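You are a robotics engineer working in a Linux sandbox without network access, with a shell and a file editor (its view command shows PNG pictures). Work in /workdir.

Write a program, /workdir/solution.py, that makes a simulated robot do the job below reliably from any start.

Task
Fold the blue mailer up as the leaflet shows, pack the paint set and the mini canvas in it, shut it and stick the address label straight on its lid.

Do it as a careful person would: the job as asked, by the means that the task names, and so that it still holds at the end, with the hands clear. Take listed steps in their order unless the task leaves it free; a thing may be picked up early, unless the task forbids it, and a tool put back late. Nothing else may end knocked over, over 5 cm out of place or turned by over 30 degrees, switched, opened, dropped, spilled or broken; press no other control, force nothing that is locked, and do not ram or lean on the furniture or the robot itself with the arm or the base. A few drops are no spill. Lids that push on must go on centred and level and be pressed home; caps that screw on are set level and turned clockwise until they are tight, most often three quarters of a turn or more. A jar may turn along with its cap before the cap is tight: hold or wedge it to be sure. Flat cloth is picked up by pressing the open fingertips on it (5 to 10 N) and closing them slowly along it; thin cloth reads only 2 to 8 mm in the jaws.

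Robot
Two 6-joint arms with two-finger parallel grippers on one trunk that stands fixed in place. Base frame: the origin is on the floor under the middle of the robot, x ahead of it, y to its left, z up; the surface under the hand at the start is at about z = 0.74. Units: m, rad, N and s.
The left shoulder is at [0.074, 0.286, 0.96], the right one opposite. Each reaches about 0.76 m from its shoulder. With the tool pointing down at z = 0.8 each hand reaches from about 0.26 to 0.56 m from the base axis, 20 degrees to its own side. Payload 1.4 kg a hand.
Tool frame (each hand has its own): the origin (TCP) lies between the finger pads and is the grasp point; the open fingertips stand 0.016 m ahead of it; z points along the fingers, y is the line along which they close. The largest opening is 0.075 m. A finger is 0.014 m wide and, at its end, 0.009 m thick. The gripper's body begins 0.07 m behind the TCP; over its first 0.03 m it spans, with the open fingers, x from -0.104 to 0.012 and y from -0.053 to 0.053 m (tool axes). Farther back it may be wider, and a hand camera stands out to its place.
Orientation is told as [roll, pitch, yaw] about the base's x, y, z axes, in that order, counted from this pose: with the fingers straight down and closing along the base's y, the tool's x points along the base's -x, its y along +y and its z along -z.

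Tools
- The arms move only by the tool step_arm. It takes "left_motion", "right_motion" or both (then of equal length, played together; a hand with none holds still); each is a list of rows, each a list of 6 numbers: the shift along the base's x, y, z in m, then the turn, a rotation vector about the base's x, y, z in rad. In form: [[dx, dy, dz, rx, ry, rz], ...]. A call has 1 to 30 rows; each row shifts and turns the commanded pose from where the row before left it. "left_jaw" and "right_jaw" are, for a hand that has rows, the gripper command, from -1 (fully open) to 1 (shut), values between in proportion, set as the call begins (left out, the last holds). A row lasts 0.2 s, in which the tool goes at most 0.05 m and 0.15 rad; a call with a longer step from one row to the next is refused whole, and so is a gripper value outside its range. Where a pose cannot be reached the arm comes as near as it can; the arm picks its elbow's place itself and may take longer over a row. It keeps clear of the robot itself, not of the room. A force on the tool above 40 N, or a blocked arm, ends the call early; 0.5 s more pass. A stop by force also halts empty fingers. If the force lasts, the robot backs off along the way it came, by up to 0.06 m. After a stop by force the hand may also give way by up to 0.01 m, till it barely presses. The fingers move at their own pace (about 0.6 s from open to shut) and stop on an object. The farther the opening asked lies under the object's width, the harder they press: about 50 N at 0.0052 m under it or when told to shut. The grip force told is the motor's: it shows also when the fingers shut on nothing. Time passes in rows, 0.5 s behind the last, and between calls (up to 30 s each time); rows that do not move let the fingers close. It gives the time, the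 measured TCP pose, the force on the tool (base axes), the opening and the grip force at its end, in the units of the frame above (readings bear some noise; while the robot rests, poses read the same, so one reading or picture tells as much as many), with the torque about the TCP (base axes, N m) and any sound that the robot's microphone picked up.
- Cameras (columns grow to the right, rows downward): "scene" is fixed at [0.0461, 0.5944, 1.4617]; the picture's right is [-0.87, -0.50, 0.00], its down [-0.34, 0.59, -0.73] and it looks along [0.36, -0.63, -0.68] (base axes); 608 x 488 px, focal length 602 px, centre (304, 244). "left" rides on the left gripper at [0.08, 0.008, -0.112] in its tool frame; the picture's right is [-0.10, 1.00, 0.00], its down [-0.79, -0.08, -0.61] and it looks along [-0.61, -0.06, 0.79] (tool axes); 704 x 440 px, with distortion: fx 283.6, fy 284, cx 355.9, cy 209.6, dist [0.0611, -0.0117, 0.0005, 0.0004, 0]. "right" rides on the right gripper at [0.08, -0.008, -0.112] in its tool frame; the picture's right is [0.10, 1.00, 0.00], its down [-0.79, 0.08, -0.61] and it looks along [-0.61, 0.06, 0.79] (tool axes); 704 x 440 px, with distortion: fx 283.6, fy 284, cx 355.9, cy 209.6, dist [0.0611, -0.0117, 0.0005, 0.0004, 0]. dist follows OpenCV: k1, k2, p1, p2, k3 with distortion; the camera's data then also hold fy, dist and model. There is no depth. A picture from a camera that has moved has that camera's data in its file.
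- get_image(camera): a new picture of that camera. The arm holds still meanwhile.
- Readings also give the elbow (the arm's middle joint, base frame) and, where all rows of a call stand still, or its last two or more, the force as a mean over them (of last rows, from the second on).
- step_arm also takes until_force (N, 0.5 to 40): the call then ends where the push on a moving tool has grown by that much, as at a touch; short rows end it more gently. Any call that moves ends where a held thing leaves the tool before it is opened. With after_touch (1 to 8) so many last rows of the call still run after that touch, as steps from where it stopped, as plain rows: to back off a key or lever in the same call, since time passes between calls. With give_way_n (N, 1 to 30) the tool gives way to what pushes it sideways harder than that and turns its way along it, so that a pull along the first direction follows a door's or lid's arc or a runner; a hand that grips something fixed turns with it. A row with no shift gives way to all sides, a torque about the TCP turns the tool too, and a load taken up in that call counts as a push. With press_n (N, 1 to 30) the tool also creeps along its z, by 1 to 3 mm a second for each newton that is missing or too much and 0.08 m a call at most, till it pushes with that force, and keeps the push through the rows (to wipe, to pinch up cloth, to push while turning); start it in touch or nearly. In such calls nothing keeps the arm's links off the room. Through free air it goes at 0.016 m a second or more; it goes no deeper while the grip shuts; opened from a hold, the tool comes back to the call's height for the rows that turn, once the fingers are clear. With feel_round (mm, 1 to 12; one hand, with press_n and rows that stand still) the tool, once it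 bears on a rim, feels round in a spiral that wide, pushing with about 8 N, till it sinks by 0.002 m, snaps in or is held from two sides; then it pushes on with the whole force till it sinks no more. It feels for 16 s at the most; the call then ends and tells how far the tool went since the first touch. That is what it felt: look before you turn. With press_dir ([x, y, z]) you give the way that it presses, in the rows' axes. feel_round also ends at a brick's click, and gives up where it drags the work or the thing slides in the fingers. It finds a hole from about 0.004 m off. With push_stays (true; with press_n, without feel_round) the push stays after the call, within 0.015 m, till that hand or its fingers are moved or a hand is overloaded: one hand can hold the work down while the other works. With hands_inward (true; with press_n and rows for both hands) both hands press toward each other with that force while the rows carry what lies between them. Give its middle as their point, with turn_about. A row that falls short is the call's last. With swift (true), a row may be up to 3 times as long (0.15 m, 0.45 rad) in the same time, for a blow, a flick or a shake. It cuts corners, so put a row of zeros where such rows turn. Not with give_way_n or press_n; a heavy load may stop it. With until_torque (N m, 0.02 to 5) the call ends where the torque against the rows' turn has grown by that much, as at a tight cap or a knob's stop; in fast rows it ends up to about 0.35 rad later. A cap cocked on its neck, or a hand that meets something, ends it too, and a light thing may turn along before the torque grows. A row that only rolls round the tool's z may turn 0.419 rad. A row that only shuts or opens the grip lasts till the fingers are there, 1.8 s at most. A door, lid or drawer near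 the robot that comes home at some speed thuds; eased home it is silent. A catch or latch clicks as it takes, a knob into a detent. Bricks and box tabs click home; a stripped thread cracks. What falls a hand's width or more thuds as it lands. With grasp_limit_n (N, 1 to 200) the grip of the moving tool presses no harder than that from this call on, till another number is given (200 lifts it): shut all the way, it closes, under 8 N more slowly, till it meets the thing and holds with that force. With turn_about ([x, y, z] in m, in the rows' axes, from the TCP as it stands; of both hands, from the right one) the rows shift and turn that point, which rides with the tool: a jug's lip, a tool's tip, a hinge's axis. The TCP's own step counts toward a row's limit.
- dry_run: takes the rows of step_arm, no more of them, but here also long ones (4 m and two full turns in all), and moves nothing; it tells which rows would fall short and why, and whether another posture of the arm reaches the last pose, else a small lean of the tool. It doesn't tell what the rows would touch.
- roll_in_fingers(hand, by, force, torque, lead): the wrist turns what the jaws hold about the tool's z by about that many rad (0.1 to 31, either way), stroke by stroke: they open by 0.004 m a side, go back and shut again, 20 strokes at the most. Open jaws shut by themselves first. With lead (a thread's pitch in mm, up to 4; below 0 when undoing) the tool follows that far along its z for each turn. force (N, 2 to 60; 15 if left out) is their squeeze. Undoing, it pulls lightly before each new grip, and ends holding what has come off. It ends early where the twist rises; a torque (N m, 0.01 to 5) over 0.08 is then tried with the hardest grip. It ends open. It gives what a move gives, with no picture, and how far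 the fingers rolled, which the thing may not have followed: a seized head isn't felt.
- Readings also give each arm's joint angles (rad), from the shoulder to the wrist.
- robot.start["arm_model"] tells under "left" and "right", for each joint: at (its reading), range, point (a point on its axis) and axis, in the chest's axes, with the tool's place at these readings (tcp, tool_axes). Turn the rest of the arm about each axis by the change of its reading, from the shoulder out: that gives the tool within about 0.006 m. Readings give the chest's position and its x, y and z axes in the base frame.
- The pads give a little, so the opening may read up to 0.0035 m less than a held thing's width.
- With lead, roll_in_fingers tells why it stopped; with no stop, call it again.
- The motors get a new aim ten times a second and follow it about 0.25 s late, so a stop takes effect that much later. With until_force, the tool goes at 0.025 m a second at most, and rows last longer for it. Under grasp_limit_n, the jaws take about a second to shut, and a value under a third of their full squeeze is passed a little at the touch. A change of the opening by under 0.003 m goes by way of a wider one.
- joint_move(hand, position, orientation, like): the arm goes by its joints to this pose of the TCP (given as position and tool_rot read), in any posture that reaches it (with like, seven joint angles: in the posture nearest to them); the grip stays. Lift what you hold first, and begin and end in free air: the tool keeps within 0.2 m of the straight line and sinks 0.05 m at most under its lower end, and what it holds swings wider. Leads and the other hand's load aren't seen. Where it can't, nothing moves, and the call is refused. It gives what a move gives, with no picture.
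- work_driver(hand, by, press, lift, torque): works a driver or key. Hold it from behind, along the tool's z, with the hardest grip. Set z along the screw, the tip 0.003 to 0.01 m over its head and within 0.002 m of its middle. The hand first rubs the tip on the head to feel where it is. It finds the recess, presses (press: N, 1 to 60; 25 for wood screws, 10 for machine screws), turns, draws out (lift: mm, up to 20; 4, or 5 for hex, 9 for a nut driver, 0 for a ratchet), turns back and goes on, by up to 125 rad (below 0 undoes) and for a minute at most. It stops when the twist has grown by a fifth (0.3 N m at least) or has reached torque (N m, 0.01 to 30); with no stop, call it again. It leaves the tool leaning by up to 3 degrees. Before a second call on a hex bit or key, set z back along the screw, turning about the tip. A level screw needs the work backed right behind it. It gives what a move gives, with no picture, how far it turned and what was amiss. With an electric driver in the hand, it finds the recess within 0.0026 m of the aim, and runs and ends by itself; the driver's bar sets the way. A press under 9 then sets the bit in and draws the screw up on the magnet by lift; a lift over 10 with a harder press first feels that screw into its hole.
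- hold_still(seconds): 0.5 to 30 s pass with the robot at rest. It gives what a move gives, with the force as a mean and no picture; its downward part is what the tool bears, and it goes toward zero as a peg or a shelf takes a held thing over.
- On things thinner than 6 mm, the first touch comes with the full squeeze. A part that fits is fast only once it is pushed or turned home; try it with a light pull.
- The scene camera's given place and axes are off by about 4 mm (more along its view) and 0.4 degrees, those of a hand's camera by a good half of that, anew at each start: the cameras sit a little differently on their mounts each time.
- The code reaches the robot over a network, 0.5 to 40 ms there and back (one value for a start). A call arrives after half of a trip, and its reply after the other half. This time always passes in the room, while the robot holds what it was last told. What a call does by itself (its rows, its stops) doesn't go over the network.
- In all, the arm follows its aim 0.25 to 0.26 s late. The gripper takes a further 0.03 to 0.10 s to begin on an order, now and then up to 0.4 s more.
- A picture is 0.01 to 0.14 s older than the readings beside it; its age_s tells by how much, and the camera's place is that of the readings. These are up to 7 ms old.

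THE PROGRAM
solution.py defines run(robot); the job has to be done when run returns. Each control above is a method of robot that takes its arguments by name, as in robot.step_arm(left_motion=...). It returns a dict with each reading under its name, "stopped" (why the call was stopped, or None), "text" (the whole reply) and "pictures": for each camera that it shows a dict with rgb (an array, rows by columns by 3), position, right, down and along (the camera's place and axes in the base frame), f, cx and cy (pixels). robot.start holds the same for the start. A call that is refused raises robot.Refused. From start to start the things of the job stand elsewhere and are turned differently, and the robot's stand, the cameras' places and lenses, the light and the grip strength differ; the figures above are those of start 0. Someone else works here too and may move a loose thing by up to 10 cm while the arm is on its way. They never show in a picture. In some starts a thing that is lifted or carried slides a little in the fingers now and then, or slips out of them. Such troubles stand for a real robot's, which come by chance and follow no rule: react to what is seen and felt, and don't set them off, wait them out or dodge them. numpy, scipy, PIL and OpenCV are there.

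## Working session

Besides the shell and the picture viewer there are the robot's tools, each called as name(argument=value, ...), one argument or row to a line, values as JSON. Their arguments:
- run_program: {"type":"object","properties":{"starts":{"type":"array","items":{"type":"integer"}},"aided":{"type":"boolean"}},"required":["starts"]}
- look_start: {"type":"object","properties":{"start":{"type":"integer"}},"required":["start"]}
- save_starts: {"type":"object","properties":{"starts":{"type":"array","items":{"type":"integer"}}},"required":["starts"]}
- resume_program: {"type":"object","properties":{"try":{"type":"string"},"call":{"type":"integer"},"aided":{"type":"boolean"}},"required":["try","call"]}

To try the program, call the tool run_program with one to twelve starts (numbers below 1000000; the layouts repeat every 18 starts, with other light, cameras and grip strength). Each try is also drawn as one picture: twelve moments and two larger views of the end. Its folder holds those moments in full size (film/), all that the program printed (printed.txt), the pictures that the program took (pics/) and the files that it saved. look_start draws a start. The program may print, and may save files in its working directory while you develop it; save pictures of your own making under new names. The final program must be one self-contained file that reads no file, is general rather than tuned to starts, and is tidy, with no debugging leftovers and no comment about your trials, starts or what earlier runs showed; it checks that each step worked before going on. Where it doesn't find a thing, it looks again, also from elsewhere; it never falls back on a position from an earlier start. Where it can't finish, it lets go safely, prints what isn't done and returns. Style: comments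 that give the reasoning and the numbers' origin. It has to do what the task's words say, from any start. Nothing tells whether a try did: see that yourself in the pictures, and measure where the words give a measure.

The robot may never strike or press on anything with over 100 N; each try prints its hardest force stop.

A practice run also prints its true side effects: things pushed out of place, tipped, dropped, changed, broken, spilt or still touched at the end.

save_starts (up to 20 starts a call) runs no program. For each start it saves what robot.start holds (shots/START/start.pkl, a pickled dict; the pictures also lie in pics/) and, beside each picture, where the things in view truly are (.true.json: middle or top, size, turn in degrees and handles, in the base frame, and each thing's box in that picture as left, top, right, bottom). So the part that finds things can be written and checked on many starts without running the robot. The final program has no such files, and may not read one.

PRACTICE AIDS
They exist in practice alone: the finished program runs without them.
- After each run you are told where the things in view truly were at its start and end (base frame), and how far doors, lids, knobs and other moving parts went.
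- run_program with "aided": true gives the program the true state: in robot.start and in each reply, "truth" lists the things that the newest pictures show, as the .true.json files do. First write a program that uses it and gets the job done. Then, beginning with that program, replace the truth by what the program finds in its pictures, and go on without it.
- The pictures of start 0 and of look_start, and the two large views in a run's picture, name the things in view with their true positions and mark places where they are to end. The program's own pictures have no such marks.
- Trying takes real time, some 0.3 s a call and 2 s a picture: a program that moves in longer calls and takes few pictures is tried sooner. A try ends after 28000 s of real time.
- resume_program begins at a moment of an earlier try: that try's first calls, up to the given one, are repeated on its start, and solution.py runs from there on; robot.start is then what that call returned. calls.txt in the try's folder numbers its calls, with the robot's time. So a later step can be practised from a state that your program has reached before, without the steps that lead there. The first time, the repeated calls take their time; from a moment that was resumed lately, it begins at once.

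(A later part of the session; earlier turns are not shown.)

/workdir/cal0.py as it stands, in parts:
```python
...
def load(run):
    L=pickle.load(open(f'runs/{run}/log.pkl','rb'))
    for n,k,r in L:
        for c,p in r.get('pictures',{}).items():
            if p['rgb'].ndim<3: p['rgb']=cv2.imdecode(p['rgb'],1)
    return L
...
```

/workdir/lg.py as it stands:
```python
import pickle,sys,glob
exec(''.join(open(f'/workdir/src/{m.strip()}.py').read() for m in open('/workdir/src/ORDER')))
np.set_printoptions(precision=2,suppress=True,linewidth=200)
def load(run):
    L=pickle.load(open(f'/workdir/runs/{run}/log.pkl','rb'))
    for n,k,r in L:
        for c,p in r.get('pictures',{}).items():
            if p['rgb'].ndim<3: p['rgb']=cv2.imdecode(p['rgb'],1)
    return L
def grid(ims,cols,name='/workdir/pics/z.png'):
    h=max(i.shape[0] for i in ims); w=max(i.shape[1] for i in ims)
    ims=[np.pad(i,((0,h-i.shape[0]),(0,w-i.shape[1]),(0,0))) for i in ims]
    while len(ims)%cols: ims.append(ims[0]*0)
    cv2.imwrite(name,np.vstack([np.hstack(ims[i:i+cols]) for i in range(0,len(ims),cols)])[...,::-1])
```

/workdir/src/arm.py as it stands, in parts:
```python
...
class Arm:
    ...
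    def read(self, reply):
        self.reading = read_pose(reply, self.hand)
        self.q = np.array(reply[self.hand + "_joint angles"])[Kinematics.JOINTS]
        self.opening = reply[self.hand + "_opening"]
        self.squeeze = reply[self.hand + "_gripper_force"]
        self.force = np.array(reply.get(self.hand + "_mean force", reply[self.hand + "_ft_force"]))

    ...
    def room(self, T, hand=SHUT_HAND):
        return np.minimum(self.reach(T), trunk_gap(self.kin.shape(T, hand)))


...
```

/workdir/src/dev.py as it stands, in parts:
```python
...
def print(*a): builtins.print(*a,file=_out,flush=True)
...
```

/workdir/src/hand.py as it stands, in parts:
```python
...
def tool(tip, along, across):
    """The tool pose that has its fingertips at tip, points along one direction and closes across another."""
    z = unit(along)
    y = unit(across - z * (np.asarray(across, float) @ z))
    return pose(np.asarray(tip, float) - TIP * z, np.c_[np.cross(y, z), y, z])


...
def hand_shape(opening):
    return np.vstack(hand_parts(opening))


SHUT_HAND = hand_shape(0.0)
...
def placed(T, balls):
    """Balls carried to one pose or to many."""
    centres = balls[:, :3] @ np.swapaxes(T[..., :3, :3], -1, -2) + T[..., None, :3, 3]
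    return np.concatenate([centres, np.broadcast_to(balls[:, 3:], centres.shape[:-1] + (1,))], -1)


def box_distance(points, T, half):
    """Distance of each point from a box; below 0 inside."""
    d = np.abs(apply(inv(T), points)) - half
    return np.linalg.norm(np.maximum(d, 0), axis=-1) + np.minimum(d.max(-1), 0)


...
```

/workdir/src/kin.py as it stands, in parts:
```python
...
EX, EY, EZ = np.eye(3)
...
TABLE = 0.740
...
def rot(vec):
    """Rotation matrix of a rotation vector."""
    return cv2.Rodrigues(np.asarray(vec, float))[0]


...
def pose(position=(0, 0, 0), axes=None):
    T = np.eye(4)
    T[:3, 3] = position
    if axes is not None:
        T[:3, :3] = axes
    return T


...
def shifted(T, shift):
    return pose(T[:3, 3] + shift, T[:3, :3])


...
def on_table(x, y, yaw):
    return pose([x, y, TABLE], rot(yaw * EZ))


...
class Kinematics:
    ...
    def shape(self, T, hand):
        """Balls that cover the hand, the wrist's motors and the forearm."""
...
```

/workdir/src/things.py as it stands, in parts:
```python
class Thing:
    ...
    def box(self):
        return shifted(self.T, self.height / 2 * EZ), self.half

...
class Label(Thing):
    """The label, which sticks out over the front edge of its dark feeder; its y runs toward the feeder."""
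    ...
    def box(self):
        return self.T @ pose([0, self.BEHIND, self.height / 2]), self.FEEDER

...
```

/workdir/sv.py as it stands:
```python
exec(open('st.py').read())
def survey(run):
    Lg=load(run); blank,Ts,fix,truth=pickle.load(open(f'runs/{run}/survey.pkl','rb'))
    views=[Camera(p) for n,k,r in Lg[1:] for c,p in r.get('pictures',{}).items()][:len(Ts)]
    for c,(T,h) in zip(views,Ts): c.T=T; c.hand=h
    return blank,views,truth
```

```bash
cd /workdir; cat src/pack.py src/things.py; cat t7.py
```

```text
class BendTuck(Step):
    """Pinches the tuck flap again and bends it forward, while it keeps the lid down."""
    name = "bend the tuck flap"
    BEND = [(-75, 75), (-92, 110), (-92, 128)]   # lid, tuck flap
    LET_GO = (-66, 82)

    def done(self, m, tries):
        return m.angles["tuck"] > 58

    def states(self, m):
        return [m, m.folded({"lid": self.BEND[0][0], "tuck": 40}), m.folded({"lid": self.BEND[-1][0], "tuck": 90})]

    def holds(self, m):
        slants = [(0, 0)] + list(itertools.product(range(180, 361, 30), (10, 20)))
        return floor_holds(m, [m], [("floor", u, -22) for u in (-35, 0, 35)], slants, (0, 180)) + rim_holds(m, [m], (-35,))

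    def pinching(self, m, lid, tuck, u, flip, tilt):
        return m.folded({"lid": lid, "tuck": tuck}).grasping("tuck", u, 217, flip, tilt)

    def ways(self, m):
        ways = []
        for how in itertools.product((-25, 25), (1, -1), (0, -15, 15)):
            # The jaws come over the flap nearly upright, and turn it that far as they shut.
            keys = [(m.angles["lid"], max(m.angles["tuck"], 75 - m.slope("lid")))] + self.BEND + [self.LET_GO]
            poses = [self.pinching(m, *key, *how) for key in keys]
            gap = min(m.folded({"lid": lid}).gap(placed(T, upper(SHUT_HAND, 0.01)), ["tuck"]) for T, (lid, _) in zip(poses, keys))
            if gap > 0.004:
                poses = [poses[0] @ pose([0, 0, -0.06])] + poses + [poses[-1] @ pose([0, 0, -0.06])]
                ways.append(Way(poses, AJAR_HAND, how, max(0, 0.01 - gap) + 1e-4 * abs(how[2])))
        return ways

    def run(self, bench, arm, way, holder, hold):
        rig, m, poses = bench.rig, bench.mailer, list(bench.mailer.T @ way.poses)
        bench.press(holder, hold, 18)
        bench.travel(arm, poses[0], 0.07)
        rig.move({arm: poses[1]}, speed=0.1)
        rig.play({arm: [arm.aim] * 6}, {arm: 0}, grasp_limit_n=200)
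        if not 0.001 < arm.opening < 0.007:
            raise Trouble("the jaws missed the tuck flap")
        lid, tuck = self.BEND[-1]
        bent, twist = m.folded({"lid": lid}), crease_moment(0.147, tuck - 15)
        last = arm.loaded(poses[-3], 1.5 * twist / 0.095 * bent.way("lid", 0, 0, -1), bent.at("lid", way.how[0], 203),
                          twist * m.T[:3, 0])
        rig.move({arm: poses[2:-3] + [last]}, speed=0.08)
        rig.wait(10)
        debug_look(bench, arm, "tuck")
        rig.move({arm: poses[-2]}, speed=0.08)
        rig.grip({arm: 0.03})
        rig.move({arm: poses[-1]}, speed=0.15)
        bench.let_go(holder)
        bench.look(arm)


class Pack(Step):
    """Lays a thing lengthwise into the middle of the box, on what is there already."""

    def __init__(self, bench, thing, level):
        self.bench, self.thing, self.name = bench, thing, f"pack the {thing.name}"
        self.place = pose([0, 0.001, CARD + level])

    def done(self, m, tries):
        return self.thing.packed

    def ways(self, m):
        ways = []
        for (arm, tilt), (gap, _) in self.bench.grasps_on(self.thing).items():
            for flip in (1, -1):
                G = self.place @ self.thing.grasp(flip, tilt)
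                poses = np.array([shifted(G, 0.075 * EZ), shifted(G, 0.03 * EZ), G])
                shape = hand_shape(2 * self.thing.half[1] + 0.008)
                inside = m.gap(placed(poses, upper(shape, 0.01))).min()
                if inside > -0.001:   # the box gives way to a finger that grazes it
                    ways.append(Way(poses, shape, (flip, tilt), max(0, GOOD - gap) / 2 + 1e-4 * abs(tilt), only=arm))
        return ways

    def run(self, bench, arm, way, *_):
        bench.carry(self.thing, arm, *way.how, bench.mailer.T @ self.place, 0.075)
        bench.look(arm)


class Shut(Step):
    """One finger brings the lid over; with the other it pinches the tuck flap in and takes it past the front wall."""
    name = "shut the lid"
    ON_LID, ON_FLAP = 35, 26   # mm from the flap's crease
    # The lid's slope and the flap's angle. From 107 degrees on, the flap's edge passes inside the front wall.
    TUCK = [(136, 95), (138, 110), (138, 122), (148, 122), (159, 118)]

    def done(self, m, tries):
        return m.slope("lid") > 174

    def closing(self, m, slope, tuck=None):
        return m.folded({"lid": slope - m.angles["back"], "tuck": m.angles["tuck"] if tuck is None else tuck})

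    def states(self, m):
        return [m] + [self.closing(m, slope) for slope in (90, 135)] + [self.closing(m, 180, 90)]

    def holds(self, m):
        return rim_holds(m, self.states(m), (-25, 0, 25))

    def jaws(self, m, u, flip, tilt, slope, tuck=None, lean=None, width=0.075):
        """The hand's pose and opening with the rear finger on the lid; with no lean given, the other is on the flap."""
        m = self.closing(m, slope, tuck)
        tip = m.at("lid", u, 203 - self.ON_LID, 0)
        if lean is None:
            chord = tip - m.at("tuck", u, 203 + self.ON_FLAP, 0)
            back, width = unit(chord), np.linalg.norm(chord)
        else:
            back = m.T[:3, :3] @ rot(-math.radians(lean) * EX) @ EY
            # While the lid hangs back, it is its free end that the finger touches.
            tip = tip + max(0, (m.at("lid", u, 204.5, 0) - tip) @ back) * back
        up = cross(m.T[:3, 0], back)
        return tool(tip - back * width / 2, -rot(math.radians(tilt) * back) @ up, flip * back), width

    def stroke(self, m, *how):
        rest = m.slope("lid")
        keys = [(slope, None, 22) for slope in np.linspace(min(rest - 8, 120), 134, 6)] + [(135, None)] + self.TUCK
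        stroke = [self.jaws(m, *how, *key) for key in keys]
        return stroke + [self.jaws(m, *how, *key) for key in [(160, None, 2, stroke[-1][1]), (160, None, 2), (180, None, 0)]]

    def ways(self, m):
        ways = []
        for how in itertools.product((-25, 25), (1, -1), (0, -15, 15)):
            poses = [T for T, _ in self.stroke(m, *how)]
            poses = [poses[0] @ pose([0, 0, -0.07])] + [poses[k] for k in (0, 3, 5, 6, 9, 11, -1)]
            ways.append(Way(poses + [shifted(poses[-1], 0.05 * EZ)], OPEN_HAND, how, 1e-4 * abs(how[2])))
        return ways

    def run(self, bench, arm, way, holder, hold):
        rig, m = bench.rig, bench.mailer
        stroke = self.stroke(m, *way.how)
        bench.press(holder, hold, 16)
        bench.travel(arm, m.T @ way.poses[0], 0.075)
        rig.move({arm: [T for T, _ in stroke[:6]]}, speed=0.08)
        debug_look(bench, arm, "over")
        for T, width in stroke[6:-1]:
            rig.move({arm: T}, speed=0.06, jaws={arm: width}, grasp_limit_n=40)
            debug_look(bench, arm, "tuck", round(width * 1000))
        for force in (0, 10, 20):
            rig.move({arm: arm.loaded(stroke[-1][0], -force * EZ, m.at("floor", way.how[0], 49 - 95 + self.ON_LID, HEIGHT))}, speed=0.05)
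            debug_look(bench, arm, "home", force)
        rig.move({arm: m.T @ way.poses[-1]}, speed=0.1)
        bench.let_go(holder)
        bench.look(arm)


class Thing:
    """A loose thing, known by the colour and the size (m) of its top."""

    def __init__(self, name, colour, length, width, height):
        self.name, self.colour, self.height = name, colour, height
        self.half = np.array([length, width, height]) / 2
        self.outline = np.array(box_corners(-1, 1, -1, 1)) * self.half[:2]
        self.T = None   # on the table under its middle
        self.packed = self.moved_aside = False

    def box(self):
        return shifted(self.T, self.height / 2 * EZ), self.half

    def grasp(self, flip, tilt):
        """The tool pose across its width, in its own frame; the fingertips stay 4 mm above what it lies on."""
        axes = rot((flip < 0) * np.pi * EZ) @ DOWN @ rot(math.radians(tilt) * EY)
        return with_tip([0, 0, 0.004 + 0.006 * abs(math.sin(math.radians(tilt)))], axes)

    def layers(self):
        """Outlines on its top, each with what its colours count for it."""
        return [(self.outline, {self.colour: 1, "wood": -1, "card": -0.5})]

    def silhouette(self, camera):
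        return 1 - camera.shows("wood") - camera.shows("card") - camera.hidden

    def find(self, cameras, within=None):
        """Looks for it all over the table, or within some distance of where it was. Gives how well it fits (0 to 1)."""
        cell, corner, shape = 0.004, np.array([0.1, -0.66]), (170, 290)
        if within:
            corner, shape = self.T[:2, 3] - within - 0.1, (round(2 * (within + 0.1) / cell),) * 2
        layers = []
        for outline, colours in self.layers():
            votes = (sum(weight * camera.shows(colour) for colour, weight in colours.items()) for camera in cameras)
            layers.append((outline, mosaic(cameras, votes, cell, corner, shape, TABLE + self.height)))
        T, quality = match_outlines(layers, cell, corner, 3, 6)
        if quality > 0.35:
            self.T = self.refined(cameras, T)
        return quality

    def refined(self, cameras, T):
        """The pose near T at which its rim best fits its silhouette in the nearest pictures."""
        rim, normals = edge_points(self.outline, 0.003)
        views = []
        for camera in sorted(cameras, key=lambda c: np.linalg.norm(c.T[:3, 3] - T[:3, 3])):
            # Where a side is turned to the camera, its lower edge is the rim.
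            facing = dot(apply(inv(T), camera.T[:3, 3]) - rim, normals) > 0
            points = rim + (self.height - 2 * self.half[2] * facing)[:, None] * EZ
            pixels = camera.project(apply(T, points + np.array([-0.008, 0.008])[:, None, None] * normals))
            seen = (camera.inside(pixels) & (sample(camera.hidden, pixels) == 0)).all(0)
            if seen.mean() > 0.6 and len(views) < 6:
                views.append((camera, cv2.GaussianBlur(self.silhouette(camera), (0, 0), 1), points[seen], normals[seen]))

        def moved(x):
            return T @ pose([x[0], x[1], 0], rot(x[2] / self.half[0] * EZ))

        def misfit(x, depths):
            return sum((np.sign(depths) @ sample(image, camera.project(apply(moved(x), points + depths[:, None, None] * out)))).sum()
                       for camera, image, points, out in views)

        x = np.zeros(3)
        for reach in (0.006, 0.002):
            x = optimize.minimize(misfit, x, (np.linspace(-reach, reach, 6),), "Nelder-Mead", options={
                "initial_simplex": x + reach * np.eye(4, 3), "xatol": 1e-4, "fatol": 1.0}).x
        return moved(x)


class Label(Thing):
    """The label, which sticks out over the front edge of its dark feeder; its y runs toward the feeder."""
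    BEHIND, FEEDER = 0.0475, np.array([0.06, 0.059, 0.0375])   # the feeder's middle from the label's; its half sizes

    def __init__(self):
        super().__init__("label", "white", 0.054, 0.07, 0)
        self.height = 2 * self.FEEDER[2]

    def box(self):
        return self.T @ pose([0, self.BEHIND, self.height / 2]), self.FEEDER

    def layers(self):
        x, y, _ = self.FEEDER
        top = box_corners(-x, x, self.BEHIND - y, self.BEHIND + y)
        notch = self.outline[[0, 3, 2, 1]].clip([-1, self.BEHIND - y], 1)
        return [(self.outline, {"white": 1, "dark": -1, "wood": -1, "card": -1}),
                (np.vstack([top[:1], notch, top[1:]]), {"dark": 1, "white": -1, "wood": -1, "card": -1})]

    def silhouette(self, camera):
        return camera.shows("white")


def loose_things():
    return Thing("paint set", "orange", 0.11, 0.038, 0.018), Thing("canvas", "white", 0.076, 0.051, 0.017), Label()
exec(open('sv.py').read()); import os
def bench_for(run):
    f=f'/tmp/room_{run}.pkl'
    if not os.path.exists(f):
        blank,views,truth=survey(run)
        for c in views:
            if c.hand:
                for part in hand_parts(0.075)[:3]: c.hide(placed(c.T@inv(rig.arms[c.hand].lens()),part))
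        things=loose_things()
        for t in things: t.find(views)
        room=Room.mapped(views,blank,[t.box() for t in things]); pickle.dump((blank,room.heights,room.table,[t.T for t in things]),open(f,'wb'))
    blank,h,tb,Ts=pickle.load(open(f,'rb')); b=Bench(rig); b.mailer=Mailer(blank); b.room=Room(h,tb)
    for t,T in zip(b.things,Ts): t.T=T
    b.room.set_things([t.box() for t in b.things])
    def slide(arm,way,st): print(' slide',arm.hand[0],way.how[0],len(st),end=''); b.mailer=b.mailer.moved(st[-1])
    b.slide=slide; b.look=lambda a=None:None; b.park=lambda *a:None
    return b
def fake(f): return lambda s,b,*a: setattr(b,'mailer',f(s,b.mailer)) or print(' <'+s.name.split(' ',2)[-1]+'>',end='')
Crease.run=fake(lambda s,m: m.folded({s.flap:90 if s.goal else s.enough+7} if s.end==s.flap else {s.flap:37,s.end:37}))
BackWall.run=fake(lambda s,m: m.folded({"back": 87, "lid": -55, "tuck": 15})); Ear.run=fake(lambda s,m: m.folded({s.ear:76}))
OuterWall.run=fake(lambda s,m: with_side(m,s.side,30,95)); RollOver.run=fake(lambda s,m: with_side(m,s.side,90,270).folded({('front ear',s.side):90,('back ear',s.side):90,'front':90,'back':90}))
BendTuck.run=fake(lambda s,m: m.folded({'tuck':80,'lid':-58})); Shut.run=fake(lambda s,m: m.folded({'tuck':90,'lid':90}))
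def pk(s,b,arm,way,*a): s.thing.packed=True; b.note_things(); print(' <',s.name,arm.hand,way.how,'>',end='')
Pack.run=pk
def carry(b,thing,arm,flip,tilt,goal,lift): print(' aside',thing.name,thing.T[:2,3],goal[:2,3],arm.hand,tilt,end=''); thing.T=goal; b.note_things()
Bench.carry=carry
def debug(*a): pass
if __name__=='__main__':
  for run in sys.argv[1:]:
    b=bench_for(run); t=time.time(); print('\n',run,end='')
    try:
        while b.make_room(0.03): pass
        b.do(creases()); b.do([BackWall()])
        b.do([Ear(w,s) for w in ('front','back') for s in (1,-1)])
        for side in (1,-1):
            for s in (OuterWall(side),RollOver(side)): b.do([s])
        for s in (BendTuck(),Pack(b,b.goods[0],0),Pack(b,b.goods[1],0.018),Shut()): b.do([s])
    except Trouble as e: print(' !!',e)
    print(' time',round(time.time()-t),flush=True)
```

View /workdir/start0/pics/000_scene.png

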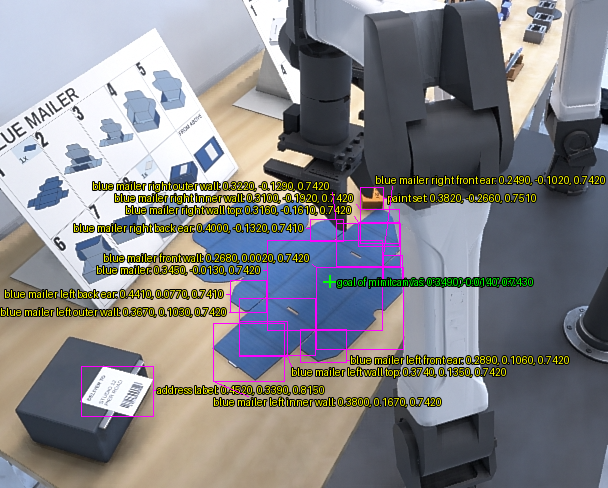

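```bash
cd /workdir; cat st.py | head -20; ls shots/0; cat > t10.py <<'E'
exec(open('st.py').read())
import json
def pinch(psi,beta,flip,y=-0.024):
    R=rot(-math.radians(beta)*EX)
    edge=np.array([0,-0.014,0.075])
    return tool(edge+R@[0,y+0.014,0],R@rot(math.radians(psi)*EZ)@EY,flip*R@EZ)
lab=Label()
for s in range(18):
    t=None
    for f in glob.glob(f'shots/{s}/pics/*.true.json'):
        d=json.load(open(f)); d=d['things'] if isinstance(d,dict) and 'things' in d else d
        for v in d:
            if v['name']=='address label': t=v
    if t is None: print(s,'none'); continue
    lab.T=on_table(*t['centre'][:2],np.radians(t['yaw']))
    if lab.T[0,1]<0: lab.T=lab.T@pose(axes=rot(np.pi*EZ))
    out=[]
    for psi,beta,flip in itertools.product((0,20,-20,40,-40,60,-60),(20,30,40,50,60),(1,-1)):
        G=lab.T@pinch(psi,beta,flip); P=np.array([G@pose([0,0,-0.03]),G,shifted(G,0.07*EZ)])
        balls=L.kin.shape(P,hand_shape(0.025))
        g=min(L.room(P,hand_shape(0.025)).min(),(balls[...,2]-balls[...,3]).min()-TABLE)
        fg=(box_distance(placed(G,SHUT_HAND)[:,:3],*lab.box())-SHUT_HAND[:,3]).min()
        if g>0.008 and fg>0: out.append((round(g*1000),psi,beta,flip))
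    print(s,t['centre'][:2],t['yaw'],len(out),sorted(out,key=lambda o:-min(o[0],20)+abs(o[1])/10+o[2]/50)[:5])
E
python t10.py
```

```text
exec(open('lg.py').read()); exec(open('x.py').read())
start=pickle.load(open('shots/10/start.pkl','rb'))
class FakeRig: pass
rig=FakeRig(); L,R=rig.left,rig.right=Arm(start,'left'),Arm(start,'right'); rig.arms={'left':L,'right':R}
pics
start.pkl
0 [0.452, 0.339] -77.0 37 [(31, 0, 40, 1), (22, 0, 40, -1), (49, 0, 50, 1), (41, 0, 50, -1), (70, 0, 60, 1)]
1 [0.458, 0.213] -119.0 39 [(33, 0, 30, -1), (27, 0, 40, 1), (46, 0, 40, -1), (26, 0, 50, 1), (63, 0, 50, -1)]
2 [0.471, 0.217] -59.0 23 [(40, 0, 20, 1), (57, 0, 30, 1), (67, 0, 40, 1), (70, 0, 50, 1), (74, 0, 60, 1)]
3 [0.406, 0.266] -107.0 26 [(23, 0, 50, 1), (37, 0, 50, -1), (39, 0, 60, 1), (56, 0, 60, -1), (19, 0, 40, -1)]
4 [0.465, 0.283] -108.0 40 [(31, 0, 30, -1), (26, 0, 40, 1), (44, 0, 40, -1), (28, 0, 50, 1), (61, 0, 50, -1)]
5 [0.399, 0.395] -87.0 27 [(22, 0, 40, -1), (25, 0, 50, 1), (39, 0, 50, -1), (36, 0, 60, 1), (58, 0, 60, -1)]
6 [0.437, 0.217] -102.0 32 [(22, 0, 40, 1), (22, 0, 40, -1), (41, 0, 50, 1), (41, 0, 50, -1), (63, 0, 60, 1)]
7 [0.53, 0.19] -84.0 44 [(41, 0, 20, 1), (63, 0, 30, 1), (26, 0, 30, -1), (67, 0, 40, 1), (23, 0, 40, -1)]
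8 [0.511, 0.295] -74.0 42 [(28, 0, 20, 1), (50, 0, 30, 1), (30, 0, 30, -1), (63, 0, 40, 1), (27, 0, 40, -1)]
9 [0.453, 0.245] -90.0 38 [(33, 0, 40, 1), (23, 0, 40, -1), (51, 0, 50, 1), (42, 0, 50, -1), (71, 0, 60, 1)]
10 [0.353, 0.245] -90.0 19 [(38, 0, 60, 1), (26, 0, 60, -1), (34, 20, 40, 1), (47, 20, 50, 1), (60, 20, 60, 1)]
11 [0.352, 0.23] -88.0 18 [(27, 0, 50, 1), (42, 0, 60, 1), (26, 0, 60, -1), (20, 20, 30, 1), (35, 20, 40, 1)]
12 [0.543, 0.231] -91.0 46 [(22, 0, 20, 1), (54, 0, 30, 1), (45, 0, 30, -1), (67, 0, 40, 1), (45, 0, 40, -1)]
13 [0.313, 0.354] -83.0 10 [(28, 20, 60, 1), (33, -20, 60, -1), (33, 40, 50, 1), (50, 40, 60, 1), (33, -40, 60, -1)]
14 [0.404, 0.236] -128.0 25 [(27, 0, 20, -1), (33, 0, 30, -1), (44, 0, 40, -1), (57, 0, 50, -1), (71, 0, 60, -1)]
15 [0.283, 0.324] -66.0 6 [(24, 20, 60, 1), (25, 40, 40, 1), (36, 40, 50, 1), (42, 40, 60, 1), (13, 0, 60, 1)]
16 [0.376, 0.307] -63.0 21 [(22, 0, 30, 1), (31, 0, 40, 1), (43, 0, 50, 1), (57, 0, 60, 1), (45, 20, 30, 1)]
17 [0.276, 0.237] -84.0 3 [(15, 40, 60, 1), (10, 0, 60, 1), (12, 20, 60, 1)]
```

```bash
cd /workdir; ls *.png pics/ 2>/dev/null | head -60; cat util.py; cat b
```

```text
pics/:
m0.png
m1.png
m_left_0.png
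m_left_1.png
m_right_0.png
m_right_1.png
m_scene_0.png
m_scene_1.png
mean.png
z.png
z2.png
def sub(f,a,b,n=1):
    s=open(f).read(); assert a in s,(f,a); open(f,'w').write(s.replace(a,b) if n==0 else s.replace(a,b,n))
def cut(f,a,b,new=''):
    s=open(f).read(); i=s.index(a); j=s.index(b,i) if b else len(s); open(f,'w').write(s[:i]+new+s[j:])
#!/bin/bash
# b eN [run mark]
e=$1; shift; cat x.py $e.py > /tmp/exp.py; python3 build.py /tmp/exp.py "$@"
```

```bash
cd /workdir; cat > t9.py <<'E'
exec(open('lg.py').read())
import glob
ims=[]
for s in (0,3,7,12):
    im=cv2.imread(glob.glob(f'shots/{s}/pics/*scene.png')[0]); ims.append(im)
cv2.imwrite('pics/z.png',np.vstack([np.hstack(ims[:2]),np.hstack(ims[2:])]))
E
python t9.py; cat lg.py | head -30
```

```text
import pickle,sys,glob
exec(''.join(open(f'/workdir/src/{m.strip()}.py').read() for m in open('/workdir/src/ORDER')))
np.set_printoptions(precision=2,suppress=True,linewidth=200)
def load(run):
    L=pickle.load(open(f'/workdir/runs/{run}/log.pkl','rb'))
    for n,k,r in L:
        for c,p in r.get('pictures',{}).items():
            if p['rgb'].ndim<3: p['rgb']=cv2.imdecode(p['rgb'],1)
    return L
def grid(ims,cols,name='/workdir/pics/z.png'):
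    h=max(i.shape[0] for i in ims); w=max(i.shape[1] for i in ims)
    ims=[np.pad(i,((0,h-i.shape[0]),(0,w-i.shape[1]),(0,0))) for i in ims]
    while len(ims)%cols: ims.append(ims[0]*0)
    cv2.imwrite(name,np.vstack([np.hstack(ims[i:i+cols]) for i in range(0,len(ims),cols)])[...,::-1])
```

View /workdir/pics/z.png

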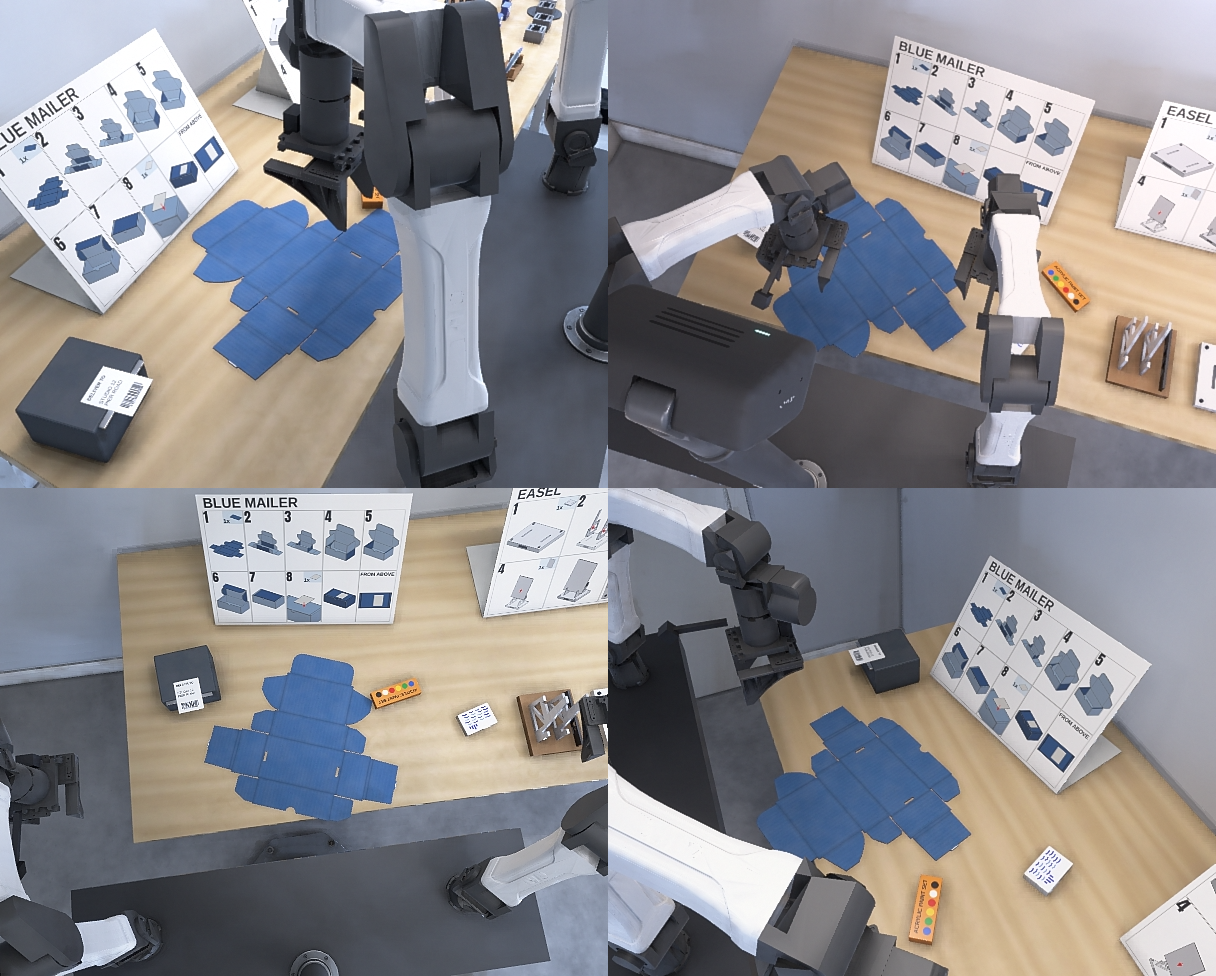

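```bash
cd /workdir; cat > t9.py <<'E'
exec(open('lg.py').read())
ims=[]
for s,(x,y) in ((7,(350,100)),(12,(430,250)),(0,(190,170))):
    im=cv2.imread(glob.glob(f'shots/{s}/pics/*scene.png')[0]); ims.append(cv2.resize(im[y-40:y+40,x-60:x+60],None,fx=5,fy=5,interpolation=cv2.INTER_CUBIC)[...,::-1])
for s in (1,2,4,5,6,8,9,10,11):
    im=cv2.imread(glob.glob(f'shots/{s}/pics/*scene.png')[0]); ims.append(im[:400,:600,::-1])
grid(ims,3)
E
python t9.py
```

```text
(no output)
```

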